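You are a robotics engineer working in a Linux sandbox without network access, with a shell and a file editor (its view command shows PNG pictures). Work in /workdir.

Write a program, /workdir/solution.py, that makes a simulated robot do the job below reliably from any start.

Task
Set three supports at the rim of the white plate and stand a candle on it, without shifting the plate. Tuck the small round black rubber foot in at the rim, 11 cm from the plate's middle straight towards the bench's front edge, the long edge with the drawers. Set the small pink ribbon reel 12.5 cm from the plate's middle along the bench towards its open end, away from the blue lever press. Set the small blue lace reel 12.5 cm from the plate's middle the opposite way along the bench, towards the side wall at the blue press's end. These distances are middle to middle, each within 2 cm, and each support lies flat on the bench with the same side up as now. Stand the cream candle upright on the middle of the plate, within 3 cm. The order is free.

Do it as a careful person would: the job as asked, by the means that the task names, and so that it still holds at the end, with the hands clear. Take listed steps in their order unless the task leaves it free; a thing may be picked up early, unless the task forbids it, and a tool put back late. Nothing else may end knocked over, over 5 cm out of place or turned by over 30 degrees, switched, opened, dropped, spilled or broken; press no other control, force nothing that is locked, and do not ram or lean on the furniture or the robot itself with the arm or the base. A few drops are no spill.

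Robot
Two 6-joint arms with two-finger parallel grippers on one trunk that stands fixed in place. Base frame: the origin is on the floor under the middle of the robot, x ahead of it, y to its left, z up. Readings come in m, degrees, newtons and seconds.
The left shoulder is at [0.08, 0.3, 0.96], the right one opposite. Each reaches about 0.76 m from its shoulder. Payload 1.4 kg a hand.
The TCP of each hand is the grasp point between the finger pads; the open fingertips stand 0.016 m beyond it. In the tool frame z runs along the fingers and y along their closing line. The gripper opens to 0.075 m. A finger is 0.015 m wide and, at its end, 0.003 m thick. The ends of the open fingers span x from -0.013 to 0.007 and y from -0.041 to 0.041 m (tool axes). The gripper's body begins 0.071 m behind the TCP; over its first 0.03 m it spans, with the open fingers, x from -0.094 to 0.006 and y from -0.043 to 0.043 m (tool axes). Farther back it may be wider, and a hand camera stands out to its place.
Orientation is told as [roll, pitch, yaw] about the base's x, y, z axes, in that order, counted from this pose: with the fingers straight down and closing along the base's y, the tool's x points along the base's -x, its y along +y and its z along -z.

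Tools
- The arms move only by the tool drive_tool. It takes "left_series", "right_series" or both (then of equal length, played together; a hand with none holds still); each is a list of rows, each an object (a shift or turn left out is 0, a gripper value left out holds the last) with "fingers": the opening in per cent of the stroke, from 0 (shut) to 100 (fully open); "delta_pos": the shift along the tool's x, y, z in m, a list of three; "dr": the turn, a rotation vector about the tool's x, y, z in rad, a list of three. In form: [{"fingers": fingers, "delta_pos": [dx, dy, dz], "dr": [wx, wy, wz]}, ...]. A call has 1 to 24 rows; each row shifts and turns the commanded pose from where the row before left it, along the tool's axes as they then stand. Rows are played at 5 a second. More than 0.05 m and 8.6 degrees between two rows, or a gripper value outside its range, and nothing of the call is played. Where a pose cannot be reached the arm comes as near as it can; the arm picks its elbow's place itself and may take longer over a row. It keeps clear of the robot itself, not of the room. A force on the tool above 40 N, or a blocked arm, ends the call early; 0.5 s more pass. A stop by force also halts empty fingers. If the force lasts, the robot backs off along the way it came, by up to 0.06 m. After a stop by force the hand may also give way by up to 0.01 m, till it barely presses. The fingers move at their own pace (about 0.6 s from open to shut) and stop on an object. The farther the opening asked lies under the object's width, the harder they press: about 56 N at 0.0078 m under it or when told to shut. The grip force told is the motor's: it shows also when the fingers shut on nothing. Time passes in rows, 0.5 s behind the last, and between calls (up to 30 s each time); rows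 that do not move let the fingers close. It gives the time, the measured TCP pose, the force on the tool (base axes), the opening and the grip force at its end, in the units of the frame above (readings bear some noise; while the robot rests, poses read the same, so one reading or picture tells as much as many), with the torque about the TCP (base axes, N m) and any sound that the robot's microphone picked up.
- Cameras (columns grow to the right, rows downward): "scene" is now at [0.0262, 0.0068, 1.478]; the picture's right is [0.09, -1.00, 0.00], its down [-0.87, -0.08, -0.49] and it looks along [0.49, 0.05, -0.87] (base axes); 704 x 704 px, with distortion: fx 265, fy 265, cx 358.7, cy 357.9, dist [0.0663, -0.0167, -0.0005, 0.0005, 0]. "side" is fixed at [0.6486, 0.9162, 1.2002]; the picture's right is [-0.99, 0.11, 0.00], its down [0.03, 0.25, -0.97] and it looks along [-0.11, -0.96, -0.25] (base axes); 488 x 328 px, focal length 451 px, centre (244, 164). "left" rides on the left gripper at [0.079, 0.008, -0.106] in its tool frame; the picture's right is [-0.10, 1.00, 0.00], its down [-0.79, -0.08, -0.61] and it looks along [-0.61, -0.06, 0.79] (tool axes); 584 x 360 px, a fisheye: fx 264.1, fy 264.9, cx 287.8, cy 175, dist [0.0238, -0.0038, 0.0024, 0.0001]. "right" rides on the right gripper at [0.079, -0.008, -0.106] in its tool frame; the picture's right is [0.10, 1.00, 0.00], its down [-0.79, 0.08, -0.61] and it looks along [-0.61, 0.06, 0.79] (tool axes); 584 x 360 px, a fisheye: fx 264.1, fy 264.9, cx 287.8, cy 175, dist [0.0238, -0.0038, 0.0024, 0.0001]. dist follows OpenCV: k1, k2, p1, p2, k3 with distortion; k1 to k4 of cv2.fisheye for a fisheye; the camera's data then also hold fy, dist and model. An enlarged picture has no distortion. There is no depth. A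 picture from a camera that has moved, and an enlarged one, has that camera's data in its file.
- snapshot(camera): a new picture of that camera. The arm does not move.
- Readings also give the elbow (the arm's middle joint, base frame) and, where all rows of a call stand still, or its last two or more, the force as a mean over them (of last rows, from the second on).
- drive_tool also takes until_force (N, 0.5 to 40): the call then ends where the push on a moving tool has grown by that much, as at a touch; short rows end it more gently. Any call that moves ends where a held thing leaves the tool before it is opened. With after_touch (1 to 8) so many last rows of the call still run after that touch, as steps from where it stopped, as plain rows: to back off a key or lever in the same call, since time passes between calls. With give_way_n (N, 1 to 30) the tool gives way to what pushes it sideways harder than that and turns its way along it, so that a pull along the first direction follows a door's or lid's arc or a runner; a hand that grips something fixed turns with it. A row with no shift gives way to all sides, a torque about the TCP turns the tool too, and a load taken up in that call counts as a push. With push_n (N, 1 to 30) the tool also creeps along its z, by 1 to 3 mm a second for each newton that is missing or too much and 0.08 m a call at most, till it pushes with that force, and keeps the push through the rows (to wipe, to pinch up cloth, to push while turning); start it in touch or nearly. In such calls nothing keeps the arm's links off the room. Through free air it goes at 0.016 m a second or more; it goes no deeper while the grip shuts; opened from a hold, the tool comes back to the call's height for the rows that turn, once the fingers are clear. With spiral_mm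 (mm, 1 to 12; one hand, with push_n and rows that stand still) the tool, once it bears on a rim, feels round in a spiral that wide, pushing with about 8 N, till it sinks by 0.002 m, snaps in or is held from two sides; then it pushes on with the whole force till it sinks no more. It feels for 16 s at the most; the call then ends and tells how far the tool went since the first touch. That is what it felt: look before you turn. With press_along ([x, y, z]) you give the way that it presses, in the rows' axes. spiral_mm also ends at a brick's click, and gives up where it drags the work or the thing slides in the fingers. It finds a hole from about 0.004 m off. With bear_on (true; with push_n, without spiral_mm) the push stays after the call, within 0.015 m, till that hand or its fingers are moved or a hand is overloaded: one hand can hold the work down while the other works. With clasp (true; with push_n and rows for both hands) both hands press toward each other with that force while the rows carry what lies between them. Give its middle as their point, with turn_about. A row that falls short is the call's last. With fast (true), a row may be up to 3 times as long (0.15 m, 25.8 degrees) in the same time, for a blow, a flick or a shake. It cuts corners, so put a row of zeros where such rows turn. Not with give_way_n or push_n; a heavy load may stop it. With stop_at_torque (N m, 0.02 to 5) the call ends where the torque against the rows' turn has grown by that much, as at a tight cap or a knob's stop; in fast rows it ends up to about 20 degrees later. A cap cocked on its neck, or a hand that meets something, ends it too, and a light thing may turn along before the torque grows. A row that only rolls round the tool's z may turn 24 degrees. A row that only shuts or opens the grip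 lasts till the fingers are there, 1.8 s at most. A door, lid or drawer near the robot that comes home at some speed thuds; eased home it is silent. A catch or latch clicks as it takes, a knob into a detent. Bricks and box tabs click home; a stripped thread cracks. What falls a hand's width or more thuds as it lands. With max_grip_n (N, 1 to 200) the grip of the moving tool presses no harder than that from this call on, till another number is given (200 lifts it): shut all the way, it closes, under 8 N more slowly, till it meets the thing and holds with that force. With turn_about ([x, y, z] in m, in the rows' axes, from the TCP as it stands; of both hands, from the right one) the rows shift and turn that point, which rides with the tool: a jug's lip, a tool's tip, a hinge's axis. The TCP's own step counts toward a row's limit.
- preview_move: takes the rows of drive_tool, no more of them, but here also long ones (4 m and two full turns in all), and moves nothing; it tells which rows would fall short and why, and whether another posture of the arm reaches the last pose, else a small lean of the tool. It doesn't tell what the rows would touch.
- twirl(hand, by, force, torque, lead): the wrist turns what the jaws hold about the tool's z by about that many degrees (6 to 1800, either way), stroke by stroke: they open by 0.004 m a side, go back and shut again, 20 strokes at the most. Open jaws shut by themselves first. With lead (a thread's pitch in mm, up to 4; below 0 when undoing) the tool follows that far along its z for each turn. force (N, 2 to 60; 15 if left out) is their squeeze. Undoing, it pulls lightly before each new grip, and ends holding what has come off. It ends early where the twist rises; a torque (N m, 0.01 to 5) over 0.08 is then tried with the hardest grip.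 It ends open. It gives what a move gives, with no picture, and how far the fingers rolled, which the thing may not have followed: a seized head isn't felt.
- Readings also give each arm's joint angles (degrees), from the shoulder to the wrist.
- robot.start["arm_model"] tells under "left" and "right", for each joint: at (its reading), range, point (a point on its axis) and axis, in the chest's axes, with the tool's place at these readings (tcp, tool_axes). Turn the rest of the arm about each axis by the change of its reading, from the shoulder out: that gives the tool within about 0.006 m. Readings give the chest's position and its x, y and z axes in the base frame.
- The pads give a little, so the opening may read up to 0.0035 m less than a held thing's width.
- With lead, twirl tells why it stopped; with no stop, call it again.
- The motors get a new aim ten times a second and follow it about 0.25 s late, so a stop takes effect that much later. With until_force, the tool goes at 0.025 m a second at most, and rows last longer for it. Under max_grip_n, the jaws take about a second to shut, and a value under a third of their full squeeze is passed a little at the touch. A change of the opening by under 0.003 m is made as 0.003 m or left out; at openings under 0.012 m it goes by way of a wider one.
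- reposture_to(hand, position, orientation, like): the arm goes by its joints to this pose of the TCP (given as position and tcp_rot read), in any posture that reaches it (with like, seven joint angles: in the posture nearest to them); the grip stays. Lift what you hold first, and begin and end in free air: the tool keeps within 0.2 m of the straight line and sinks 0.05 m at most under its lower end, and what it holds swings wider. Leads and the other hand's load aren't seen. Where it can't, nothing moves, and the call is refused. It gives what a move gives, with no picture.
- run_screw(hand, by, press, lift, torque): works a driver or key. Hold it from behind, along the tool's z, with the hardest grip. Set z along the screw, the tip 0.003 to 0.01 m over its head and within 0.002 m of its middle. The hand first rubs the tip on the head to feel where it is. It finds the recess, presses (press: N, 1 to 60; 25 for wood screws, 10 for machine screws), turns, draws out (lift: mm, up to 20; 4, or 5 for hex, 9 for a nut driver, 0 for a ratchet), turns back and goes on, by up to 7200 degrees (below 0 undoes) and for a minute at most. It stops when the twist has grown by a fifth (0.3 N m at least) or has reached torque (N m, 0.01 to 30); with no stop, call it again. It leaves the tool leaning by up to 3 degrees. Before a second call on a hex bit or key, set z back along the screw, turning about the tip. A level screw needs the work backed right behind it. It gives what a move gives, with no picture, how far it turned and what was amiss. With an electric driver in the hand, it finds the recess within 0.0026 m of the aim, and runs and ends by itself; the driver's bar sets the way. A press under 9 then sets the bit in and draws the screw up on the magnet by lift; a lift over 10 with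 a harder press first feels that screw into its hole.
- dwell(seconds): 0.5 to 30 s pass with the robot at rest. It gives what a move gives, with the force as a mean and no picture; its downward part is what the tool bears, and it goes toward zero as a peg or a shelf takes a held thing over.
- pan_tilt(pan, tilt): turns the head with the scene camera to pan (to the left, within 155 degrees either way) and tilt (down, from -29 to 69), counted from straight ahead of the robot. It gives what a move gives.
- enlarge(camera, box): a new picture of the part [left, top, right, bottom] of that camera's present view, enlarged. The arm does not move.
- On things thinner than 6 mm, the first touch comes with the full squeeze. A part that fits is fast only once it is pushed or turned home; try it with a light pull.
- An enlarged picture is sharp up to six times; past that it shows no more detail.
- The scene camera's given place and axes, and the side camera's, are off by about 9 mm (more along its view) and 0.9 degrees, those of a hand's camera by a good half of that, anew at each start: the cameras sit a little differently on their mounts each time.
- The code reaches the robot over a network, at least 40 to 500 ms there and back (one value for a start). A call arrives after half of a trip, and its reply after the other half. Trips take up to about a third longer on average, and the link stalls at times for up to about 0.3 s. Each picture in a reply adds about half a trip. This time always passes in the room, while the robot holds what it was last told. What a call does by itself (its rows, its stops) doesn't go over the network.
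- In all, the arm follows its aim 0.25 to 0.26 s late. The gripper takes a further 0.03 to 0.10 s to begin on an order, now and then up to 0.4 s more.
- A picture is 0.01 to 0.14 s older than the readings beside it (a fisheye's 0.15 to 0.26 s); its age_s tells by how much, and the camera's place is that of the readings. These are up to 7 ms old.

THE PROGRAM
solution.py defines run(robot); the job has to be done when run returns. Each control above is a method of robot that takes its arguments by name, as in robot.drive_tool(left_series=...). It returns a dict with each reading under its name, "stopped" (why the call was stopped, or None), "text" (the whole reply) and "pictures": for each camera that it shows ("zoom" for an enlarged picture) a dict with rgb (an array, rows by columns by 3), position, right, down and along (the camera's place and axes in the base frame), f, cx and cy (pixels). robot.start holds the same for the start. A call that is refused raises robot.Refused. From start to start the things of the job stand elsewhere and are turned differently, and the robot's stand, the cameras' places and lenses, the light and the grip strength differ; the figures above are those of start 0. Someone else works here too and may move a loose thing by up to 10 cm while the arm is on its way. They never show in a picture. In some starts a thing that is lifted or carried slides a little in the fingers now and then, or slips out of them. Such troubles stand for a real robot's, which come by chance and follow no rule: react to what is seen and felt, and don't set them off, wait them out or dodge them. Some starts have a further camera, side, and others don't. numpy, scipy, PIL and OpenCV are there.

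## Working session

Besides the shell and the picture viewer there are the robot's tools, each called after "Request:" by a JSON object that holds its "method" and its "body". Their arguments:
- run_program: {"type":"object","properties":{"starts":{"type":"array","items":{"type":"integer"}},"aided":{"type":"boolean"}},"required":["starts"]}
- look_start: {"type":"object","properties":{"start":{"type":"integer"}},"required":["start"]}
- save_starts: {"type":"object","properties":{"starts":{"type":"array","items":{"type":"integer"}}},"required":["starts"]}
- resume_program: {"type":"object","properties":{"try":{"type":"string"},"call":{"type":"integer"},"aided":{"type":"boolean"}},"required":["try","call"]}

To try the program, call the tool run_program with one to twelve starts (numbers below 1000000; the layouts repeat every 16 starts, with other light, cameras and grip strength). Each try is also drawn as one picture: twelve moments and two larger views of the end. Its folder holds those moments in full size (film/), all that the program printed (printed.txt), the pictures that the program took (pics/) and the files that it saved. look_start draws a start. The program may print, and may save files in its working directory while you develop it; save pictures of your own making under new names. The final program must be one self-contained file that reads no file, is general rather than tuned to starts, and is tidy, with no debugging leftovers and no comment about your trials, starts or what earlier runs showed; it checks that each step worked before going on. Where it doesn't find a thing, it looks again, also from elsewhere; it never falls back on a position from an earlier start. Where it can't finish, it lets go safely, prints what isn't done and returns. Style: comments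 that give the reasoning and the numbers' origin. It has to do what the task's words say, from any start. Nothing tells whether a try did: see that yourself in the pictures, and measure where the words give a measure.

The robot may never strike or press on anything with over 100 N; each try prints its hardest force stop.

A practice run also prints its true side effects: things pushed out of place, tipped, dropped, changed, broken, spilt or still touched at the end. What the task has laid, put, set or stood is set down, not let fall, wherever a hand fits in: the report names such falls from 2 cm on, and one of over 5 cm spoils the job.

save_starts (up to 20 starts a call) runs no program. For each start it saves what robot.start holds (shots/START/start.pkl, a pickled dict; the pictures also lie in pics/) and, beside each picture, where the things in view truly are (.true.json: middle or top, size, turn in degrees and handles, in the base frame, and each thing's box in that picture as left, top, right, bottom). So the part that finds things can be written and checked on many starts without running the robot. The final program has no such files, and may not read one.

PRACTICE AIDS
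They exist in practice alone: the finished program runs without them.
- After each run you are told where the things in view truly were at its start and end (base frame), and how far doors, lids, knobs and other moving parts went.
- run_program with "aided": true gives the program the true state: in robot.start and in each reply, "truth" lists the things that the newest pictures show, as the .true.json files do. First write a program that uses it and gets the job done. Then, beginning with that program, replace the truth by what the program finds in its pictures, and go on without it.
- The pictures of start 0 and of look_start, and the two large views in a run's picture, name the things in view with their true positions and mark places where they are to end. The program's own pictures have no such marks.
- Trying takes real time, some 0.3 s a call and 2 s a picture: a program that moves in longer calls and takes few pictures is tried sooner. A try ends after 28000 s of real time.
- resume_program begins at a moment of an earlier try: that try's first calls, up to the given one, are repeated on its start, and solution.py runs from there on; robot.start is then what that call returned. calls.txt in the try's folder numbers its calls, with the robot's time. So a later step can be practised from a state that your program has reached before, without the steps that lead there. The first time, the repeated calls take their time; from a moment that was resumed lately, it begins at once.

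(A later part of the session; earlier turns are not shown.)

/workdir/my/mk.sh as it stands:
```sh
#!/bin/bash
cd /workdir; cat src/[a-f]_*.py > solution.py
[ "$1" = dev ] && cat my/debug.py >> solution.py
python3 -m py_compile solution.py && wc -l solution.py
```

```bash
cd /workdir && cat src/e_plan.py src/f_job.py
```

```text
# ------------------------------------------------------------------------------------ planning
# A stance is a pose whose place is that of the thing's base instead of the TCP. The hold leads
# from the TCP to that base, in tool axes. A thing is set down at the tilt it was picked up at, so
# that it stays upright; only the heading may change. Far places are reached only at a steep
# tilt, which brings the camera under the hand close to the bench.

TILTS = np.arange(14.0, 73.0, 3.0)
SWINGS = np.arange(-72.0, 73.0, 8.0)    # headings, counted from the arm's own direction
TOO_COSTLY = 60                         # a gap of -1 cm, or a pose out of reach

Grip = namedtuple("Grip", "name hold tilt")
Choice = namedtuple("Choice", "cost stance opening")
Plan = namedtuple("Plan", "cost arm name pick end detour")


def usual_hold(name, tilt):
    angle = np.radians(tilt)[..., None]
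    down = np.sin(angle) * [1, 0, 0] + np.cos(angle) * [0, 0, 1]
    if name == CANDLE:      # above its middle, so that it hangs; higher where the camera dips
        return [-0.003, 0, 0.002] + down * np.interp(tilt, [55, 70], [0.072, 0.085])[..., None]
    # The pads' ends straddle the thing's middle, with their lowest corner just off the bench.
    corner = 0.006 * (np.sin(angle) + np.cos(angle))
    return [0.001, 0, 0.010] + down * (corner + (0.001 if name == FOOT else 0.003))


def tool_pose(stance, hold):
    return shifted(stance, -(attitude(stance) @ hold[..., None])[..., 0])


def crowding(gap):
    """The cost of a gap: 1 cm is ample for the corrected arm, 4 mm is tight, less is a risk."""
    return (np.maximum(0.010 - gap, 0) / 0.003) ** 2 + (np.maximum(0.025 - gap, 0) / 0.02) ** 2


def hand_gap(bench, name, pose, opening):
    """How near the hand comes to anything but the thing itself, or its body to the bench."""
    balls, body = hand(opening)
    points = pose[..., None, :3] + balls[:, :3] @ np.swapaxes(attitude(pose), -1, -2)
    gap = bench.gap(points, but=[name])
    gap[..., :body] = np.minimum(gap[..., :body], points[..., :body, 2] - BENCH)
    return np.min(gap - balls[:, 3], -1)


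def best_stances(arm, bench, name, spots, tilts, holds, spares):
    """For each tilt, the cheapest way to have the hand round the thing at one of the spots.
    spots and spares (of the opening, over the thing's width) are lists of (value, cost)."""
    bases = np.array([base for base, _ in spots])
    index = grid(np.arange(len(tilts)), np.arange(len(bases)), np.arange(len(SWINGS)))
    tilt, spot, swing = index.reshape(-1, 3).T
    stance = np.c_[bases[spot], arm.bearing(bases)[spot] + SWINGS[swing], tilts[tilt]]
    pose = tool_pose(stance, holds[tilt])
    cost = np.array([price for _, price in spots])[spot] + (SWINGS[swing] / 45) ** 2
    cost += np.maximum(arm.strain(shifted(pose, UP * (0.034 if name == CANDLE else 0.022))),
                       arm.strain(backed_off(pose, 0.08)))
    best = [Choice(np.inf, None, None)] * len(tilts)
    within = np.nonzero(cost < TOO_COSTLY)[0]
    for spare, price in spares if len(within) else ():
        opening = min(2 * SHAPES[name].radius + spare, STROKE)
        gaps = [hand_gap(bench, name, backed_off(pose[within], back), opening) + spared
                for back, spared in ((0, 0), (0.02, 0), (0.045, -0.002), (0.08, -0.008))]
        for i, total in zip(within, cost[within] + price + crowding(np.min(gaps, 0))):
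            if total < best[tilt[i]].cost:
                best[tilt[i]] = Choice(total, stance[i], opening)
    return best


def places(arm, bench, name, tilts, holds, detour):
    """For each tilt, the best way to set the thing down at its goal or, as a detour, on free
    bench near that, from where it can be taken anew."""
    goal, plate = bench.goal(name), bench.at[PLATE]
    if detour:
        bases = plate + np.r_[circle(0.19, 16), circle(0.25, 20)]
        bases = bases[(bench.inside(bases) > 0.05) & ((bases - plate) @ bench.front > 0.05)]
        costs = 20 * apart(bases, goal) + crowding(bench.gap(bases, but=[name]) - 0.05)
    else:
        # Part of the tolerance may be spent on room for the fingers beside the rim, or on reach.
        # The reels get at least 4 mm, since at the goal itself they all but touch the rim.
        way = unit(((arm.shoulder if name == CANDLE else goal) - plate) * FLAT)
        offsets = np.array([0.004, 0.007, 0.010, 0.0125] if name != CANDLE else [0, 0.006, 0.012])
        bases = goal + offsets[:, None] * way
        free = bench.gap(bases, but=[name, PLATE]) - SHAPES[name].radius
        costs = (offsets / 0.0045) ** 2 + crowding(free)
    spares = [(0.027, 0), (0.016, 2)] if name == CANDLE else [(0.016, 0), (0.007, 1)]
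    return best_stances(arm, bench, name, list(zip(bases, costs)), tilts, holds, spares)


def plan_for(arms, bench, name):
    """The cheapest way to move a thing to its goal, or towards it."""
    holds = usual_hold(name, TILTS)
    spares = [(0.027, 0), (0.018, 1.5), (0.011, 5)]
    # Small things get the most pad and the clearest view of the bench at a middling tilt.
    comfort = ((TILTS - (45 if name == CANDLE else 35)) / 20) ** 2
    picks = {arm: best_stances(arm, bench, name, [(bench.at[name], 0)], TILTS, holds, spares)
             for arm in arms}
    best = Plan(np.inf, None, name, None, None, False)
    for detour, price in ((False, 0), (True, 20)):
        for arm in arms:
            if price + min(pick.cost for pick in picks[arm]) < best.cost:
                ends = places(arm, bench, name, TILTS, holds, detour)
                for pick, end, extra in zip(picks[arm], ends, comfort + price):
                    if pick.cost + end.cost + extra < best.cost:
                        best = Plan(pick.cost + end.cost + extra, arm, name, pick, end, detour)
    return best


def plan_route(arm, bench, grip, start, end):
    """Stances that carry the thing from start to just over end: as low as clears what is in the
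    way, so that little happens if it slips, and round that if need be."""
    name, hold, _ = grip
    if name != CANDLE:      # come down a little wide of the rim
        end = shifted(end, 0.012 * unit((end[:3] - bench.at[PLATE]) * FLAT))
    sideways = np.cross(UP, unit(end[:3] - start[:3]))
    body = cylinder(name, np.zeros(3))[::2]
    share = np.linspace(0, 1, 16)[:, None]
    best = np.inf, None
    for height in (0.02, 0.03, 0.04, 0.05, 0.07, 0.1, 0.125):
        first, last = (np.r_[stance[:2], BENCH + height, stance[3:]] for stance in (start, end))
        for aside in (0, 0.04, -0.04, 0.08, -0.08, 0.14, -0.14):
            via = shifted((first + last) / 2, aside * sideways)
            path = np.r_[first + share * (via - first), via + share * (last - via)]
            pose, length = tool_pose(path, hold), 2 * apart(first, via)
            gap = np.minimum(hand_gap(bench, name, pose, 2 * SHAPES[name].radius),
                             bench.gap(path[:, None, :3] + body, but=[name]).min(1))
            cost = (np.mean(crowding(gap - 0.004)) * (length + 0.1) / 0.04      # it trails on the move
                    + arm.strain(pose).max() + length / 0.03 + height / 0.015
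                    + (max(height - 0.04, 0) / 0.008) ** 2
                    + 50 * np.mean(bench.inside(path[:, :3]) < 0.02))
            if cost < best[0]:
                stops = int(length / 2 / 0.1) + 1       # a look every 10 cm or less
                best = cost, [*np.linspace(first, via, stops, endpoint=False),
                              *np.linspace(via, last, stops + 1)]
    return best[1]


# ------------------------------------------------------------------------------------- the job

class Job:
    ROUNDS = 16     # four do it if all goes well

    def __init__(self, robot):
        self.robot, self.bench = robot, Bench(robot)
        self.arms = [Arm(robot, self.bench, side) for side in ("left", "right")]

    def clear_view(self):
        """The hands start down among the things: straight up, then in, and only then aside."""
        for arm in self.arms:
            up = shifted(arm.pose, UP * max(1.0 - arm.place[2], 0))     # an upright hand's limit
            arm.move(up, step=0.025)
            arm.move(np.r_[up[0] - 0.05, up[1], 1.04, up[3], 20], arm.parked)

    def sight_plate(self, arm, radius=None, span=0.03):
        plate = self.bench.at[PLATE]
        found = measure(arm.look(plate, radius), PLATE, plate, span=span, rise=0.8 * span)
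        if not (found and arm.correct(PLATE, plate, found)):
            raise Setback(f"the {arm.side} hand did not see the plate where it was")

    def calibrate(self, arm, aside):
        """Holds the hand high, facing the plate, to see its fingertips and how it truly lies."""
        plate = self.bench.at[PLATE]
        out = min(0.4, apart(plate, arm.shoulder) - 0.2) * unit((plate - arm.shoulder) * FLAT)
        arm.calibrate(np.r_[(arm.shoulder + out)[:2], 1.02, arm.bearing(plate) + aside, 22])
        self.sight_plate(arm, radius=0.17, span=0.06)
        arm.calibrated = True
        arm.park()

    def scout(self, arm):
        """Looks down on the bench with a hand's camera, for what the head did not find."""
        for heading in (-45, 0, 45):
            ahead = attitude(np.array([0, 0, 0, heading, 90]))[:, 2]
            arm.move(np.r_[(arm.shoulder + 0.33 * ahead)[:2], 1.03, heading, 20])
            view = arm.look(arm.place + 0.1 * ahead)
            for name in GOALS:
                if name not in self.bench.at:
                    self.bench.find(name, [view])
        arm.park()
        self.bench.map_clutter()

    def rehearse(self, plan):
        """Gives the arm's error at the place, measured against the plate with the empty hand held
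        over there. Later the hand is too low, and too full, to see the plate well."""
        pose = tool_pose(plan.end.stance, usual_hold(plan.name, plan.end.stance[4]))
        pose = backed_off(pose, 0.11 if plan.name == CANDLE else 0.05)
        pose[4] = min(pose[4], 44)      # tilted any more, the camera would look over the plate
        plan.arm.move(plan.arm.aloft(pose))
        self.sight_plate(plan.arm)
        return plan.arm.error

    def pick(self, arm, name, choice):
        """Closes in along the fingers, looking and correcting on the way, and grips the thing."""
        base = self.bench.at[name]
        pose = tool_pose(choice.stance, usual_hold(name, choice.stance[4]))
        backs = (0.11, 0.05, 0) if name == CANDLE else (0.08, 0.035, 0)
        arm.settle(arm.aloft(backed_off(pose, backs[0])), within=0.008)
        for back, step, span in zip(backs, (0.02, 0.012, 0.01), (0.03, 0.01, 0.008)):
            arm.settle(backed_off(pose, back), within=0.0015 + 0.03 * back, step=step)
            view = arm.look(base, None if name == CANDLE else 0.07)
            found = measure(view, name, base, span=span, rise=0.7 * span)
            if not (found and arm.correct(name, base, found)):
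                raise Setback(f"the {name} is not where it was")
        arm.settle(pose, within=0.0015)
        # 15 N holds any of them many times over (the candle weighs under 2 N) and dents nothing.
        arm.drive([{"fingers": 0}] + [{}] * 4, max_grip_n=25 if name == CANDLE else 15)
        if not arm.grips(name):
            raise Setback(f"the fingers missed the {name}")
        hold = (base - arm.place) @ arm.axes * [1, 0, 1]    # closing has centred it
        return Grip(name, hold, arm.pose[4])

    @staticmethod
    def inspect(arm, grip):
        """The grip as it is now. Only the long candle can slide or swing far enough to matter."""
        if not arm.grips(grip.name):
            raise Setback(f"the {grip.name} slipped out")
        if grip.name != CANDLE:
            return grip
        base, upright = arm.place + arm.axes @ grip.hold, attitude(np.r_[0, 0, 0, 0, grip.tilt])[2]
        view, axis = arm.look(base), arm.axes @ upright
        found = fit(view, view.likeness(CANDLE), CANDLE, base, axis)
        if found.agree < 0.9:       # only then search, since the hand's shadow can mimic its top
            found = measure(view, CANDLE, base, axis, span=0.012, rise=0.025)
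        if not found or abs((found.base - arm.place) @ arm.axes[:, 1]) > 0.004:
            return grip     # not between the pads, so a false find
        hold, axis = (found.base - arm.place) @ arm.axes, found.axis @ arm.axes
        tilt = np.degrees(np.arctan2(-axis[0], -axis[2]))
        if abs(tilt - grip.tilt) > 5:       # a smaller lean rights itself on being set down
            return Grip(CANDLE, hold, tilt)
        return grip._replace(hold=hold) if np.linalg.norm(hold - grip.hold) > 0.004 else grip

    def carry(self, plan, grip, error_there):
        """Carries the thing to just over its place, planning anew if it slides or the plate is
        moved. If there is no way on, it goes back to where it came from."""
        arm, bench, trail = plan.arm, self.bench, []
        error_here = arm.error
        try:
            arm.lift(0.008)
            for _ in range(6):
                for detour in (plan.detour, True):
                    end = places(arm, bench, grip.name, np.r_[grip.tilt], grip.hold[None], detour)[0]
                    if end.cost < TOO_COSTLY:
                        break
                else:
                    break
                start = np.r_[arm.place + arm.axes @ grip.hold, arm.pose[3], grip.tilt]
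                route = plan_route(arm, bench, grip, start, end.stance)
                for stance, error in zip(route, np.linspace(arm.error, error_there, len(route))):
                    arm.error = error
                    arm.settle(tool_pose(stance, grip.hold), within=0.004, step=0.015)
                    trail.append(stance)
                    before, grip = grip, self.inspect(arm, grip)
                    if bench.plate_moved() or grip is not before:
                        break
                else:
                    return end, grip
        except Setback:
            if not arm.grips(grip.name):
                raise
        arm.error = error_here
        back = [np.r_[stance[:4], grip.tilt] for stance in [*trail[::-1], plan.pick.stance]]
        for stance in back[:-1]:
            arm.move(tool_pose(stance, grip.hold), step=0.015)
        return plan.pick._replace(stance=back[-1]), grip

    @staticmethod
    def set_down(arm, end, grip):
        """Lowers the thing till it stands, lets go and backs away along the fingers."""
        pose = tool_pose(end.stance, grip.hold)
        arm.settle(shifted(pose, 0.008 * UP), within=0.002, step=0.008)
        arm.touch_down(pose[:3])
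        arm.open_to(end.opening)
        arm.lift(0.005)
        arm.move(backed_off(shifted(pose, 0.005 * UP), 0.08), step=0.015)

    def transfer(self, plan):
        arm = plan.arm
        arm.open_to(plan.pick.opening)
        error_there = None if plan.detour else self.rehearse(plan)
        grip = self.pick(arm, plan.name, plan.pick)
        end, grip = self.carry(plan, grip, arm.error if plan.detour else error_there)
        self.set_down(arm, end, grip)
        arm.loosen(0.3)     # it was last corrected about that far from here
        arm.park()

    def get_clear(self):
        """Brings the hands out, each as well as it can, with less trust in their estimates."""
        for arm in self.arms:
            if apart(arm.place, arm.parked) > 0.05:
                arm.loosen(0.4)
                with suppress(Setback):
                    arm.open_to(arm.width + 0.012)
                    arm.lift(0.005)
                    arm.move(backed_off(arm.pose, 0.06), step=0.015)
                with suppress(Setback):
                    arm.move(arm.aloft(arm.pose))
                with suppress(Setback):
                    arm.move(arm.parked)

    def undone(self):
        """The things not seen well within their tolerance; 4 mm of it is kept for the map's error."""
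        bench = self.bench
        return [name for name, (_, tolerance) in GOALS.items() if name not in bench.at
                or apart(bench.at[name], bench.goal(name)) > tolerance - 0.004]

    def next_plan(self):
        """The first plan that is easy, else the least hard, since each move may make room."""
        plans = []
        for name in self.undone():
            if name in self.bench.at:
                plans.append(plan_for(self.arms, self.bench, name))
                if plans[-1].cost < 20:
                    break
        plan = min(plans, key=lambda plan: plan.cost, default=None)
        if plan is None or plan.cost > 2 * TOO_COSTLY:
            raise Setback(f"no way found to move the {' or the '.join(self.undone())}")
        return plan

    def run(self):
        with suppress(Setback):
            self.clear_view()
        setbacks = 0
        for rounds_left in range(self.ROUNDS, -1, -1):
            aside = (0, 12, -12)[setbacks % 3]      # after a setback, look from another angle
            try:
                self.bench.survey(aside)
                if not self.undone() or not rounds_left:
                    break
                for arm in self.arms:
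                    if not arm.calibrated:
                        self.calibrate(arm, aside)
                for arm in self.arms:
                    if len(self.bench.at) < len(SHAPES):
                        self.scout(arm)
                if not self.undone():
                    break
                self.transfer(self.next_plan())
            except (Setback, self.robot.Refused) as setback:
                print(f"Setback: {setback}.")
                setbacks += 1
                self.get_clear()
        for name in self.undone():
            print(f"Not done: the {name} is not seen in its place.")


def run(robot):
    Job(robot).run()
```

```bash
cd /workdir && my/mk.sh dev && python3 -c "import ast;ast.parse(open('solution.py').read())" && cat my/debug.py && cat my/sm.sh my/lg.sh && ls
```

```text
1216 solution.py


# ======== development hooks
import pickle, time, traceback
LOG=[]; TXT=[]; CLOCK=[0]
np.set_printoptions(suppress=True,linewidth=200,precision=1)
def say(*a): TXT.append('%6.1f '%CLOCK[0]+' '.join(str(x) for x in a))
class Spy:
    def __init__(s,r): s._r=r; s.start=r.start; s.Refused=r.Refused; s.n=0; s.truth={}
    def __getattr__(s,n):
        def f(**k):
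            r=getattr(s._r,n)(**k); s.n+=1; CLOCK[0]=r.get('clock',CLOCK[0])
            for t in r.get('truth',[]):
                if 'centre' in t: s.truth[t['name']]=t
            if r.get('stopped') or 'reach' in r['text'] or 'ound' in r['text'].replace('ound the',''): say('!!',s.n,n,r.get('stopped'),[l[:200] for l in r['text'].split('\n') if 'reach' in l or 'ound' in l])
            LOG.append((s.n,n,k,r)); return r
        return f
SPY=[None]; SEEN=[]
def wrap(owner,name):
    old=getattr(owner,name) if not isinstance(owner,dict) else owner[name]
    def deco(new):
        f=lambda *a,**k:new(old,*a,**k)
        if isinstance(owner,dict): owner[name]=f
        else: setattr(owner,name,f)
    return deco
G=globals()
@wrap(Arm,'move')
def _(old,s,*p,**k):
    old(s,*p,**k)
    pl,ax=s.as_read(p[-1]); r=LOG[-1][3]
    say('  #%d mv'%SPY[0].n,s.side[0],(p[-1][:3]*1000).round(),p[-1][3:].round(),'err',(s.read_place-pl)*1000,np.degrees(Rotation.from_matrix(s.read_axes@ax.T).as_rotvec()),'aim',np.degrees(Rotation.from_matrix(s.aim@s.read_axes.T).as_rotvec()),'F',r[s.side+'_wrist_force'],'w %.1f'%(s.width*1000),'st %.1f'%s.strain(p[-1]))
@wrap(Arm,'nudge')
def _(old,s,over,rise):
    z=s.place[2]; old(s,over,rise); say('  #%d mv nudge %.0f'%(SPY[0].n,rise*1000),'dz %.1f'%((s.place[2]-z)*1000),'off',(s.place-over)*1000,'Fz',LOG[-1][3][s.side+'_wrist_force'][2],'w %.1f'%(s.width*1000))
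@wrap(Arm,'correct')
def _(old,s,n,b,f):
    ok=old(s,n,b,f); say('  cor',n,ok,'miss',(b-f.base)*1000,np.degrees(np.cross(f.axis,UP)[:2]),'shift',s.error[:3]*1000,'twist',np.degrees(s.error[3:]),'sd',np.sqrt(np.diag(s.doubt))*np.r_[[1000]*3,[57.3]*3]); return ok
@wrap(Arm,'calibrate')
def _(old,s,*a):
    TIPS.clear()
    try: old(s,*a)
    finally: say('mount',s.side,s.mount*1000,''.join(TIPS))
TIPS=[]
@wrap(G,'fingertip')
def _(old,*a):
    r=old(*a); TIPS.append('-' if r is None else 'x'); return r
@wrap(G,'search')
def _(old,*a,**k):
    r=old(*a,**k); G['SCORE']=r[1]; return r
@wrap(G,'fit')
def _(old,*a,**k):
    r=old(*a,**k); G['FIT']=r; return r
@wrap(Job,'inspect')
def _(old,s,arm,g):
    G['FIT']=None; G['LOOK']=None; r=old(arm,g); f=G['FIT']
    if f:
        v=LOOK; b=arm.place+arm.axes@g.hold; ax=arm.axes@attitude(np.r_[0,0,0,0,g.tilt])[2]
        say('  #%d insp seen %.2f agree %.2f'%(SPY[0].n,f.seen,f.agree),'d',(f.base-b)*1000,np.degrees(np.cross(ax,f.axis))@arm.axes,'SLID' if r is not g else '')
        SEEN.append(dict(n=SPY[0].n,name='candle',base=b,args=(ax,),kw=dict(span=.012,rise=.025),origin=v.origin,axes=v.axes,blind=np.packbits(v.blind),ok=True,fit=tuple(f),held=True))
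    return r
@wrap(Arm,'look')
def _(old,*a,**k):
    G['LOOK']=old(*a,**k); return G['LOOK']
@wrap(G,'measure')
def _(old,v,n,b,*a,**k):
    G['FIT']=None; r=old(v,n,b,*a,**k); f=G['FIT']
    say('  #%d see'%SPY[0].n,n,'OK' if r else 'NO','score %.2f'%SCORE,*(['seen %.2f agree %.2f'%(f.seen,f.agree),'d',(f.base-b)*1000,'lean',np.degrees(f.axis[:2]),'sd',np.sqrt(np.diag(f.covariance))[:5]*np.r_[[1000]*3,57.3,57.3]] if f else []))
    SEEN.append(dict(n=SPY[0].n,name=n,base=b,args=a,kw=k,origin=v.origin,axes=v.axes,blind=np.packbits(v.blind),ok=bool(r),fit=tuple(f) if f else None)); return r
@wrap(Bench,'survey')
def _(old,s,*a,**k):
    old(s,*a,**k); T={n:np.array(t['centre']) for n,t in SPY[0].truth.items()}; P=s.at[PLATE]
    say('#%d SURVEY'%SPY[0].n,(P[:2]*1000).round(),'ang %.1f'%np.degrees(np.arctan2(-s.front[1],-s.front[0])),*[f"{n[:4]} {((s.at[n]-s.goal(n))[:2]*1000).round() if n in s.at else None}"+(f" e{((s.at[n]-P)-(T[n]-T[PLATE]))[:2]*1000}" if n in T and n in s.at else '') for n in GOALS])
@wrap(G,'plan_for')
def _(old,*a):
    t=time.time(); p=old(*a); say('PLAN',p.name,'%.1f'%p.cost,p.arm and p.arm.side,p.pick and ('pick %.1f'%p.pick.cost,p.pick.stance[3:].round(),round(p.pick.opening,3)),p.end and ('end %.1f'%p.end.cost,p.end.stance[3].round()),'detour' if p.detour else '','%.1fs'%(time.time()-t)); return p
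@wrap(G,'plan_route')
def _(old,arm,b,g,s,e):
    n,h,_t=g; r=old(arm,b,g,s,e); say(' ROUTE hold',h*1000,'end',(e[:3]-b.goal(n))*1000,e[3:].round(),'h %.3f'%(r[0][2]-BENCH),'len %.2f/%.2f'%(2*apart(r[0],r[len(r)//2]),apart(r[0],r[-1])),len(r)); return r
@wrap(Job,'set_down')
def _(old,s,arm,c,g,*a):
    say(' DOWN cost %.1f open %.3f'%(c.cost,c.opening),'hold',g.hold*1000); return old(arm,c,g,*a)
@wrap(Bench,'plate_moved')
def _(old,s):
    r=old(s); say('  #%d pm'%SPY[0].n,r,'%.2f'%SCORE); return r
_print=print
def print(*a): say('PRINT',*a); _print(*a)
@wrap(Job,'get_clear')
def _(old,s,*a):
    say('CLEAR'); return old(s,*a)
_run=run
def run(robot):
    SPY[0]=Spy(robot); t=time.time()
    try: _run(SPY[0])
    except Exception: traceback.print_exc(limit=-3)
    finally:
        say('END calls',SPY[0].n,'real %.0f'%(time.time()-t))
        open('log.txt','w').write('\n'.join(TXT)+'\n'); pickle.dump(dict(log=LOG,seen=SEEN,start=robot.start),open('log.pkl','wb'))
Job.ROUNDS=9
#!/bin/bash
# short summary of runs
for r in "$@"; do echo "== $r"; /workdir/my/lg.sh $r | grep -E 'SURVEY|PLAN|END|!!| NO |cor [a-z ]* False|pm True|PRINT|SLID|mount' | sed -e 's/np.float64//g; s/array//g; s/ang -*0.0 //; s/ e\[[^]]*\]//g' | cut -c1-150; done
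#!/bin/bash
# lg.sh run [from [to]] : compact log
awk -v a=${2:-0} -v b=${3:-99999} '$1>=a && $1<=b' /workdir/runs/$1/log.txt | sed -e 's/ aim \[[^]]*\]//' -e 's/ sd \[[^]]*\]//' -e 's/  */ /g' -e 's/\[ /[/g' -e 's/\.\]/]/g' -e 's/\. / /g' | cut -c1-200
__pycache__
my
pics
runs
shots
solution.py
src
src_007
start0
```

Request:
{"method": "run_program", "body": {"starts": [6,7,8,9], "aided": true}}

```text
start 6: the program ran to its end; ended at 278 s after 248 calls; force stops 0; side effects: none; picture: runs/011_start6/film.png
truly, at the start (base frame, m): rubber foot middle [0.524, -0.375, 0.864], turned 156.0 degrees; bench front edge top [0.455, -0.432, 0.86], turned -90.0 degrees; ribbon reel middle [0.427, 0.227, 0.87], turned 46.0 degrees; bench top top [0.855, -0.432, 0.86], turned -90.0 degrees; lace reel middle [0.438, -0.333, 0.87], turned 122.0 degrees; candle middle [0.506, 0.34, 0.91], turned -120.0 degrees; plate middle [0.615, -0.054, 0.872], turned -90.0 degrees; laundry soap bar middle [0.41, -0.52, 0.877], turned -90.0 degrees; battery tester contact arm middle [0.468, -0.625, 0.956], turned to 95.0 degrees (shut 0.0, open 95.0); battery tester middle [0.453, -0.66, 0.902], turned -90.0 degrees; middle bench drawer middle [0.522, -0.432, 0.722], slid to 0.0 (shut 0.0, open 0.328); left bench drawer middle [0.522, 0.074, 0.721], slid to 0.0 (shut 0.0, open 0.328); rechargeable battery middle [0.658, -0.59, 0.871], turned -174.0 degrees; rechargeable battery middle [0.663, -0.506, 0.871], turned 17.0 degrees; rechargeable battery middle [0.676, -0.548, 0.871], turned -76.0 degrees; rolled socks middle [0.636, -0.72, 0.883]
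truly, at the end (base frame, m): rubber foot middle [0.524, -0.375, 0.864], turned 156.0 degrees; bench front edge top [0.455, -0.432, 0.86], turned -90.0 degrees; ribbon reel middle [0.387, 0.147, 0.87], turned 43.0 degrees; bench top top [0.855, -0.432, 0.86], turned -90.0 degrees; lace reel middle [0.438, -0.333, 0.87], turned 122.0 degrees; candle middle [0.615, -0.057, 0.915], turned -138.0 degrees; plate middle [0.615, -0.054, 0.872], turned -90.0 degrees; laundry soap bar middle [0.41, -0.52, 0.877], turned -90.0 degrees; battery tester contact arm middle [0.468, -0.625, 0.956], turned to 95.0 degrees (shut 0.0, open 95.0); battery tester test button middle [0.438, -0.68, 0.877], slid to -0.0 (shut 0.0, open 0.002); battery tester middle [0.453, -0.66, 0.902], turned -90.0 degrees; rechargeable battery middle [0.658, -0.59, 0.871], turned -174.0 degrees; middle bench drawer middle [0.522, -0.432, 0.722], slid to 0.0 (shut 0.0, open 0.328); rechargeable battery middle [0.663, -0.506, 0.871], turned 17.0 degrees; rolled socks middle [0.636, -0.72, 0.883]; rechargeable battery middle [0.676, -0.548, 0.871], turned -76.0 degrees
truly, parts that move: battery tester contact arm turns from 0 (shut) to 95 (open) degrees: 95 at the start, 95 to 95 on the way, 95 at the end; middle bench drawer slides from 0 (shut) to 328 (open) mm: 0 at the start, 0 to 0 on the way, 0 at the end; left bench drawer slides from 0 (shut) to 328 (open) mm: 0 at the start, 0 to 0 on the way, 0 at the end; battery tester test button slides from 0 (shut) to 2 (open) mm: -0 at the start, -0 to -0 on the way, -0 at the end; kitchen scale tare button slides from 0 (shut) to 2 (open) mm: -0 at the start, -0 to -0 on the way, -0 at the end; clothes peg jaw turns from 0 (shut) to 17 (open) degrees: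 -0 at the start, -0 to -0 on the way, -0 at the end; wind-up lantern power switch slides from 0 (shut) to 12 (open) mm: -0 at the start, -0 to -0 on the way, -0 at the end
Setback: the ribbon reel is not where it was.
Setback: the ribbon reel is not where it was.
Setback: the ribbon reel is not where it was.
Setback: the ribbon reel is not where it was.
Setback: the ribbon reel is not where it was.
Setback: the ribbon reel is not where it was.
Setback: the ribbon reel is not where it was.
Setback: the ribbon reel is not where it was.
Not done: the ribbon reel is not seen in its place.
Not done: the lace reel is not seen in its place.
Not done: the rubber foot is not seen in its place.

start 7: the program ran to its end; ended at 317 s after 290 calls; force stops 0; side effects: none; picture: runs/011_start7/film.png
truly, at the start (base frame, m): rubber foot middle [0.452, -0.438, 0.864], turned 14.0 degrees; bench front edge top [0.405, -0.332, 0.86], turned -90.0 degrees; ribbon reel middle [0.412, 0.099, 0.87], turned 108.0 degrees; bench top top [0.805, -0.332, 0.86], turned -90.0 degrees; lace reel middle [0.447, -0.34, 0.87], turned 92.0 degrees; candle middle [0.481, 0.255, 0.91], turned 64.0 degrees; plate middle [0.558, -0.176, 0.872], turned -90.0 degrees; laundry soap bar middle [0.36, -0.505, 0.877], turned -90.0 degrees; battery tester middle [0.403, -0.645, 0.902], turned -90.0 degrees; battery tester contact arm middle [0.418, -0.61, 0.956], turned to 95.0 degrees (shut 0.0, open 95.0); left bench drawer middle [0.472, 0.174, 0.721], slid to 0.0 (shut 0.0, open 0.328); checked tea towel middle [0.422, -0.852, 0.861], its own corners [[0.299, -0.726, 0.861], [0.295, -0.965, 0.861], [0.536, -0.972, 0.861], [0.541, -0.733, 0.861]], 100% lying open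; rolled socks middle [0.586, -0.62, 0.883]; rechargeable battery middle [0.608, -0.49, 0.871], turned -174.0 degrees; right bench drawer middle [0.472, -0.839, 0.721], slid to 0.0 (shut 0.0, open 0.328); press stud middle [0.59, -0.758, 0.866], turned -90.0 degrees
truly, at the end (base frame, m): rubber foot middle [0.44, -0.173, 0.864], turned 51.0 degrees; bench front edge top [0.405, -0.332, 0.86], turned -90.0 degrees; ribbon reel middle [0.56, -0.045, 0.87], turned 31.0 degrees; bench top top [0.805, -0.332, 0.86], turned -90.0 degrees; lace reel middle [0.558, -0.302, 0.87], turned 153.0 degrees; candle middle [0.563, -0.172, 0.915], turned 30.0 degrees; plate middle [0.558, -0.176, 0.872], turned -90.0 degrees; battery tester contact arm middle [0.418, -0.61, 0.956], turned to 95.0 degrees (shut 0.0, open 95.0); laundry soap bar middle [0.36, -0.505, 0.877], turned -90.0 degrees; battery tester test button middle [0.388, -0.665, 0.877], slid to -0.0 (shut 0.0, open 0.002); battery tester middle [0.403, -0.645, 0.902], turned -90.0 degrees; checked tea towel middle [0.422, -0.852, 0.861], its own corners [[0.299, -0.726, 0.861], [0.295, -0.965, 0.861], [0.536, -0.972, 0.861], [0.541, -0.733, 0.861]], 100% lying open; rolled socks middle [0.586, -0.62, 0.883]; rechargeable battery middle [0.608, -0.49, 0.871], turned -174.0 degrees; press stud middle [0.59, -0.758, 0.866], turned -90.0 degrees; rechargeable battery middle [0.626, -0.448, 0.871], turned -76.0 degrees
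truly, parts that move: battery tester contact arm turns from 0 (shut) to 95 (open) degrees: 95 at the start, 95 to 95 on the way, 95 at the end; left bench drawer slides from 0 (shut) to 328 (open) mm: 0 at the start, 0 to 0 on the way, 0 at the end; right bench drawer slides from 0 (shut) to 328 (open) mm: 0 at the start, 0 to 0 on the way, 0 at the end; middle bench drawer slides from 0 (shut) to 328 (open) mm: 0 at the start, 0 to 0 on the way, 0 at the end; battery tester test button slides from 0 (shut) to 2 (open) mm: -0 at the start, -0 to -0 on the way, -0 at the end; kitchen scale tare button slides from 0 (shut) to 2 (open) mm: -0 at the start, -0 to -0 on the way, -0 at the end; clothes peg jaw turns from 0 (shut) to 17 (open) degrees: -0 at the start, -0 to -0 on the way, -0 at the end; wind-up lantern power switch slides from 0 (shut) to 12 (open) mm: -0 at the start, -0 to -0 on the way, -0 at the end
Setback: the ribbon reel is not where it was.

start 8: the program ran to its end; ended at 344 s after 253 calls; force stops 0; side effects: none; picture: runs/011_start8/film.png
truly, at the start (base frame, m): rubber foot middle [0.585, -0.31, 0.864], turned 158.0 degrees; bench front edge top [0.505, -0.332, 0.86], turned -90.0 degrees; ribbon reel middle [0.576, 0.267, 0.87], turned 92.0 degrees; bench top top [0.905, -0.332, 0.86], turned -90.0 degrees; lace reel middle [0.439, -0.334, 0.87], turned -166.0 degrees; candle middle [0.566, 0.345, 0.91], turned -59.0 degrees; plate middle [0.664, -0.04, 0.872], turned -90.0 degrees; laundry soap bar middle [0.46, -0.432, 0.877], turned -90.0 degrees; middle bench drawer middle [0.572, -0.332, 0.722], slid to 0.0 (shut 0.0, open 0.328); battery tester contact arm middle [0.518, -0.537, 0.956], turned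 to 95.0 degrees (shut 0.0, open 95.0); left bench drawer middle [0.572, 0.174, 0.721], slid to 0.0 (shut 0.0, open 0.328); battery tester middle [0.503, -0.572, 0.902], turned -90.0 degrees; battery tester test button middle [0.488, -0.592, 0.877], slid to -0.0 (shut 0.0, open 0.002); rechargeable battery middle [0.713, -0.406, 0.871], turned 17.0 degrees; rechargeable battery middle [0.726, -0.448, 0.871], turned -76.0 degrees; rechargeable battery middle [0.708, -0.49, 0.871], turned -174.0 degrees
truly, at the end (base frame, m): rubber foot middle [0.546, -0.04, 0.864], turned 162.0 degrees; bench front edge top [0.505, -0.332, 0.86], turned -90.0 degrees; ribbon reel middle [0.666, 0.092, 0.87], turned 75.0 degrees; bench top top [0.905, -0.332, 0.86], turned -90.0 degrees; lace reel middle [0.669, -0.174, 0.87], turned -91.0 degrees; candle middle [0.657, -0.039, 0.915], turned -97.0 degrees; plate middle [0.664, -0.04, 0.872], turned -90.0 degrees; battery tester contact arm middle [0.518, -0.537, 0.956], turned to 95.0 degrees (shut 0.0, open 95.0); battery tester test button middle [0.488, -0.592, 0.877], slid to -0.0 (shut 0.0, open 0.002); battery tester middle [0.503, -0.572, 0.902], turned -90.0 degrees; laundry soap bar middle [0.46, -0.432, 0.877], turned -90.0 degrees; checked tea towel middle [0.522, -0.852, 0.861], its own corners [[0.399, -0.726, 0.861], [0.395, -0.965, 0.861], [0.636, -0.972, 0.861], [0.641, -0.733, 0.861]], 100% lying open; rolled socks middle [0.686, -0.62, 0.883]
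truly, parts that move: middle bench drawer slides from 0 (shut) to 328 (open) mm: 0 at the start, 0 to 0 on the way, 0 at the end; battery tester contact arm turns from 0 (shut) to 95 (open) degrees: 95 at the start, 95 to 95 on the way, 95 at the end; left bench drawer slides from 0 (shut) to 328 (open) mm: 0 at the start, 0 to 0 on the way, 0 at the end; battery tester test button slides from 0 (shut) to 2 (open) mm: -0 at the start, -0 to -0 on the way, -0 at the end; kitchen scale tare button slides from 0 (shut) to 2 (open) mm: -0 at the start, -0 to -0 on the way, -0 at the end; clothes peg jaw turns from 0 (shut) to 17 (open) degrees: -0 at the start, -0 to -0 on the way, -0 at the end; wind-up lantern power switch slides from 0 (shut) to 12 (open) mm: -0 at the start, -0 to -0 on the way, -0 at the end; battery charger power switch slides from 0 (shut) to 12 (open) mm: 0 at the start, 0 to 0 on the way, 0 at the end

start 9: the program ran to its end; ended at 314 s after 295 calls; force stops 0; side effects: none; picture: runs/011_start9/film.png
truly, at the start (base frame, m): rubber foot middle [0.529, -0.304, 0.864], turned -80.0 degrees; bench front edge top [0.455, -0.332, 0.86], turned -90.0 degrees; ribbon reel middle [0.39, 0.169, 0.87], turned 45.0 degrees; bench top top [0.855, -0.332, 0.86], turned -90.0 degrees; lace reel middle [0.448, -0.191, 0.87], turned -50.0 degrees; candle middle [0.53, 0.314, 0.91], turned 69.0 degrees; plate middle [0.598, -0.098, 0.872], turned -90.0 degrees; battery tester test button middle [0.438, -0.591, 0.877], slid to -0.0 (shut 0.0, open 0.002); battery tester middle [0.453, -0.571, 0.902], turned -90.0 degrees; laundry soap bar middle [0.41, -0.431, 0.877], turned -90.0 degrees; battery tester contact arm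 middle [0.468, -0.536, 0.956], turned to 95.0 degrees (shut 0.0, open 95.0); left bench drawer middle [0.522, 0.174, 0.721], slid to 0.0 (shut 0.0, open 0.328); checked tea towel middle [0.472, -0.852, 0.861], its own corners [[0.349, -0.726, 0.861], [0.345, -0.965, 0.861], [0.586, -0.972, 0.861], [0.591, -0.733, 0.861]], 100% lying open; rolled socks middle [0.636, -0.62, 0.883]; middle bench drawer middle [0.522, -0.332, 0.722], slid to 0.0 (shut 0.0, open 0.328); rechargeable battery middle [0.658, -0.49, 0.871], turned -174.0 degrees
truly, at the end (base frame, m): rubber foot middle [0.48, -0.084, 0.864], turned -78.0 degrees; bench front edge top [0.455, -0.332, 0.86], turned -90.0 degrees; ribbon reel middle [0.595, 0.03, 0.87], turned -28.0 degrees; bench top top [0.855, -0.332, 0.86], turned -90.0 degrees; lace reel middle [0.583, -0.218, 0.87], turned 13.0 degrees; candle middle [0.599, -0.099, 0.915], turned 38.0 degrees; plate middle [0.598, -0.098, 0.872], turned -90.0 degrees; battery tester contact arm middle [0.468, -0.536, 0.956], turned to 95.0 degrees (shut 0.0, open 95.0); battery tester test button middle [0.438, -0.591, 0.877], slid to -0.0 (shut 0.0, open 0.002); battery tester middle [0.453, -0.571, 0.902], turned -90.0 degrees; laundry soap bar middle [0.41, -0.431, 0.877], turned -90.0 degrees; checked tea towel middle [0.472, -0.852, 0.861], its own corners [[0.349, -0.726, 0.861], [0.345, -0.965, 0.861], [0.586, -0.972, 0.861], [0.591, -0.733, 0.861]], 100% lying open; rolled socks middle [0.636, -0.62, 0.883]; rechargeable battery middle [0.658, -0.49, 0.871], turned -174.0 degrees; press stud middle [0.64, -0.758, 0.866], turned -90.0 degrees
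truly, parts that move: battery tester test button slides from 0 (shut) to 2 (open) mm: -0 at the start, -0 to -0 on the way, -0 at the end; battery tester contact arm turns from 0 (shut) to 95 (open) degrees: 95 at the start, 95 to 95 on the way, 95 at the end; left bench drawer slides from 0 (shut) to 328 (open) mm: 0 at the start, 0 to 0 on the way, 0 at the end; middle bench drawer slides from 0 (shut) to 328 (open) mm: 0 at the start, 0 to 0 on the way, 0 at the end; right bench drawer slides from 0 (shut) to 328 (open) mm: 0 at the start, 0 to 0 on the way, 0 at the end; kitchen scale tare button slides from 0 (shut) to 2 (open) mm: -0 at the start, -0 to -0 on the way, -0 at the end; clothes peg jaw turns from 0 (shut) to 17 (open) degrees: -0 at the start, -0 to -0 on the way, -0 at the end; wind-up lantern power switch slides from 0 (shut) to 12 (open) mm: -0 at the start, -0 to -0 on the way, -0 at the end
Setback: the ribbon reel is not where it was.
Setback: the right hand did not see the plate where it was.
Setback: the lace reel is not where it was.
```

```bash
cd /workdir && my/sm.sh 011_start6 011_start7 011_start8 011_start9
```

```text
== 011_start6
 9.8 #9 SURVEY [599 -68] ang 0.5 cand [-112 391] ribb [-189 155] lace [-173 -158] rubb [26 -325]
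 25.4 mount left [1.1 1.7 -1.1] xxxx-xxx
 42.7 mount right [2.3 -0.5 -7.3] xxxxxxxx
 46.4 PLAN candle 0.8 left ('pick 0.3', ([-21., 59]), 0.075) ('end 0.0', (-34.0)) 0.3s
 104.8 #104 SURVEY [599 -68] ang 0.5 cand [1 -3] ribb [-189 155] lace [-173 -158] rubb [26 -325]
 104.8 PLAN ribbon reel 5.6 left ('pick 0.8', ([-46., 47]), 0.059) ('end 4.4', (-64.0)) 0.3s
 116.5 #111 see ribbon reel NO score 0.22
 116.5 PRINT Setback: the ribbon reel is not where it was.
 126.2 #122 SURVEY [605 -70] ang 0.5 cand [-0 -3] ribb [-228 76] lace [-173 -158] rubb [26 -325]
 126.2 PLAN ribbon reel 5.9 left ('pick 0.9', ([-60., 47]), 0.059) ('end 4.6', (-64.0)) 0.3s
 137.6 #129 see ribbon reel NO score 0.20
 137.6 PRINT Setback: the ribbon reel is not where it was.
 147.8 #140 SURVEY [594 -65] ang 0.5 cand [0 -3] ribb [-227 77] lace [-172 -158] rubb [26 -325]
 147.8 PLAN ribbon reel 4.5 left ('pick 1.1', ([-60., 47]), 0.059) ('end 3.1', (-72.0)) 0.4s
 158.6 #146 see ribbon reel NO score 0.20
 158.6 PRINT Setback: the ribbon reel is not where it was.
 169.4 #158 SURVEY [599 -68] ang 0.5 cand [1 -3] ribb [-228 76] lace [-173 -158] rubb [26 -325]
 169.4 PLAN ribbon reel 5.8 left ('pick 0.9', ([-60., 47]), 0.059) ('end 4.6', (-64.0)) 0.3s
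 180.0 #164 see ribbon reel NO score 0.18
 180.0 PRINT Setback: the ribbon reel is not where it was.
 190.3 #175 SURVEY [605 -70] ang 0.5 cand [0 -3] ribb [-228 76] lace [-173 -158] rubb [26 -325]
 190.3 PLAN ribbon reel 6.0 left ('pick 0.9', ([-60., 47]), 0.059) ('end 4.7', (-64.0)) 0.3s
 202.2 #183 see ribbon reel NO score 0.19
 202.2 PRINT Setback: the ribbon reel is not where it was.
 212.5 #194 SURVEY [594 -65] ang 0.5 cand [1 -3] ribb [-227 77] lace [-172 -158] rubb [26 -325]
 212.5 PLAN ribbon reel 4.7 left ('pick 1.0', ([-60., 47]), 0.059) ('end 3.3', (-72.0)) 0.4s
 223.7 #200 see ribbon reel NO score 0.22
 223.7 PRINT Setback: the ribbon reel is not where it was.
 233.9 #211 SURVEY [599 -68] ang 0.5 cand [1 -3] ribb [-228 76] lace [-173 -158] rubb [26 -325]
 233.9 PLAN ribbon reel 5.8 left ('pick 0.9', ([-60., 47]), 0.059) ('end 4.5', (-64.0)) 0.3s
 245.2 #218 see ribbon reel NO score 0.17
 245.2 PRINT Setback: the ribbon reel is not where it was.
 255.4 #229 SURVEY [605 -70] ang 0.5 cand [0 -3] ribb [-228 76] lace [-173 -158] rubb [26 -325]
 255.4 PLAN ribbon reel 5.9 left ('pick 0.9', ([-60., 47]), 0.059) ('end 4.7', (-64.0)) 0.3s
 267.4 #237 see ribbon reel NO score 0.19
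 267.4 PRINT Setback: the ribbon reel is not where it was.
 277.6 #248 SURVEY [594 -65] ang 0.5 cand [1 -3] ribb [-227 76] lace [-172 -158] rubb [26 -325]
 277.6 PRINT Not done: the ribbon reel is not seen in its place.
 277.6 PRINT Not done: the lace reel is not seen in its place.
 277.6 PRINT Not done: the rubber foot is not seen in its place.
 277.6 END calls 248 real 454
== 011_start7
 10.3 #9 SURVEY [560 -164] ang 0.5 cand [-76 433] ribb [-145 149] lace [-111 -40] rubb [5 -260]
 28.1 mount left [7.7 3.1 -4.8] -x-xxxxx
 46.5 mount right [5.1 -2.9 -3.6] xxxxxxxx
 50.3 PLAN candle 1.4 right ('pick 0.1', ([45., 68]), 0.075) ('end 0.0', (15.0)) 0.3s
 77.7 #64 insp seen 0.61 agree 1.00 d [-0.4 -0.5 -7.4] [-0.1 -2.7 0.2] SLID
 86.1 #76 insp seen 0.62 agree 0.98 d [1.1 -0.1 -6 ] [0.1 -3.2 -0.2] SLID
 93.7 #87 insp seen 0.62 agree 0.93 d [0.3 1.5 -0.2] [-0.4 -6.8 0.9] SLID
 96.5 #91 insp seen 0.67 agree 0.97 d [-0.3 -0.8 -6.8] [-0 2 0.1] SLID
 122.3 #121 SURVEY [560 -164] ang 0.5 cand [6 3] ribb [-144 149] lace [-111 -40] rubb [5 -260]
 122.3 PLAN ribbon reel 3.1 left ('pick 0.5', ([-12., 47]), 0.059) ('end 2.2', (-74.0)) 0.4s
 138.2 #131 see ribbon reel NO score -1.00
 138.2 PRINT Setback: the ribbon reel is not where it was.
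 148.9 #142 SURVEY [557 -161] ang 0.5 cand [6 3] ribb [-244 140] lace [-111 -40] rubb [5 -261]
 148.9 PLAN ribbon reel 3.4 left ('pick 0.8', ([2., 44]), 0.059) ('end 2.4', (-74.0)) 0.5s
 204.4 #189 SURVEY [557 -161] ang 0.5 cand [6 3] ribb [5 6] lace [-111 -40] rubb [5 -261]
 204.4 PLAN lace reel 6.2 right ('pick 0.1', ([4., 41]), 0.059) ('end 6.0', (65.0)) 0.3s
 258.6 #236 SURVEY [557 -161] ang 0.5 cand [6 3] ribb [5 5] lace [0 -2] rubb [5 -260]
 258.6 PLAN rubber foot 8.2 right ('pick 0.1', ([-33., 41]), 0.049) ('end 7.9', (4.0)) 0.3s
 315.7 #290 SURVEY [557 -161] ang 0.5 cand [6 3] ribb [5 5] lace [0 -2] rubb [-7 2]
 315.7 END calls 290 real 577
== 011_start8
 11.7 #9 SURVEY [656 -33] ang -0.5 cand [-92 388] ribb [-83 184] lace [-226 -168] rubb [29 -270]
 32.5 mount left [3.1 2 -4.1] xxxx-xxx
 56.4 mount right [2.9 -0 -7.9] xxxxxxxx
 61.4 PLAN candle 2.0 left ('pick 0.2', ([6., 71]), 0.075) ('end 0.1', (-29.0)) 0.1s
 135.6 #100 SURVEY [656 -33] ang -0.5 cand [-6 1] ribb [-83 184] lace [-225 -168] rubb [29 -270]
 135.6 PLAN ribbon reel 13.2 left ('pick 0.3', ([-3., 47]), 0.059) ('end 12.5', (-18.0)) 0.1s
 202.8 #150 SURVEY [656 -33] ang -0.5 cand [-6 1] ribb [5 8] lace [-225 -168] rubb [29 -270]
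 202.8 PLAN lace reel 9.3 right ('pick 0.9', ([-36., 47]), 0.059) ('end 8.0', (45.0)) 0.2s
 255.4 !! 186 drive_tool None ["right hand out of reach, approached as far as the arm can: row 1 (row 1: the arm can't take that pose from this postur
 266.0 #196 SURVEY [656 -33] ang -0.5 cand [-6 1] ribb [5 8] lace [6 -9] rubb [29 -270]
 266.0 PLAN rubber foot 7.8 right ('pick 0.0', ([-0., 41]), 0.049) ('end 7.7', (-3.0)) 0.2s
 342.0 #253 SURVEY [656 -33] ang -0.5 cand [-6 1] ribb [5 8] lace [6 -8] rubb [-6 -0]
 342.0 END calls 253 real 594
== 011_start9
 9.8 #9 SURVEY [592 -101] ang 0.5 cand [-69 413] ribb [-207 142] lace [-148 30] rubb [45 -207]
 25.1 mount left [4.9 -0.7 -1.3] xxxx-xxx
 42.2 mount right [-7.5 3.2 8.4] xxxxxxxx
 45.9 PLAN candle 0.6 left ('pick 0.1', ([-7., 59]), 0.075) ('end 0.0', (-37.0)) 0.2s
 103.4 #104 SURVEY [592 -101] ang 0.5 cand [2 -2] ribb [-207 141] lace [-148 30] rubb [45 -207]
 103.4 PLAN ribbon reel 4.9 left ('pick 0.8', ([-55., 44]), 0.059) ('end 4.0', (-67.0)) 0.3s
 115.6 #111 see ribbon reel NO score 0.25
 115.6 PRINT Setback: the ribbon reel is not where it was.
 125.8 #122 SURVEY [594 -102] ang 0.5 cand [2 -2] ribb [-207 141] lace [-148 29] rubb [45 -207]
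 125.8 PLAN ribbon reel 4.6 left ('pick 1.1', ([9., 47]), 0.059) ('end 3.1', (-75.0)) 0.4s
 177.9 #171 SURVEY [594 -102] ang 0.5 cand [2 -2] ribb [-2 3] lace [-148 29] rubb [45 -207]
 177.9 PLAN lace reel 5.7 right ('pick 0.0', ([15., 41]), 0.059) ('end 5.6', (63.0)) 0.3s
 184.8 cor plate False miss [12.3 -19.8 -9.1] [-2.8 -1.9] shift [-7.2 -0.5 8.3] twist [-1 -3.4 0.1]
 184.8 PRINT Setback: the right hand did not see the plate where it was.
 189.3 !! 178 drive_tool None ['right hand out of reach, approached as far as the arm can: row 4 (row 4: joint 4 at its end (1 is at the shoulder); sh
 195.4 #185 SURVEY [590 -100] ang 0.5 cand [2 -2] ribb [-1 4] lace [-148 30] rubb [44 -207]
 195.4 PLAN lace reel 5.6 right ('pick 0.4', ([7., 47]), 0.059) ('end 4.8', (72.0)) 0.3s
 206.5 cor lace reel False miss [-18.2 19.1 8.5] [4.6 -0.5] shift [8.3 -17.9 4.9] twist [-1.2 -1.6 -4.5]
 206.5 PRINT Setback: the lace reel is not where it was.
 216.1 #202 SURVEY [592 -101] ang 0.5 cand [2 -2] ribb [-1 4] lace [-148 30] rubb [45 -207]
 216.1 PLAN lace reel 4.3 right ('pick 0.1', ([7., 44]), 0.059) ('end 4.0', (71.0)) 0.3s
 263.5 #244 SURVEY [592 -101] ang 0.5 cand [2 -2] ribb [-1 3] lace [-13 4] rubb [45 -207]
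 263.5 PLAN rubber foot 7.3 right ('pick 0.0', ([-1., 41]), 0.049) ('end 7.2', (2.0)) 0.3s
 313.4 #295 SURVEY [592 -101] ang 0.5 cand [2 -2] ribb [-1 3] lace [-13 4] rubb [-6 13]
 313.4 END calls 295 real 558
```

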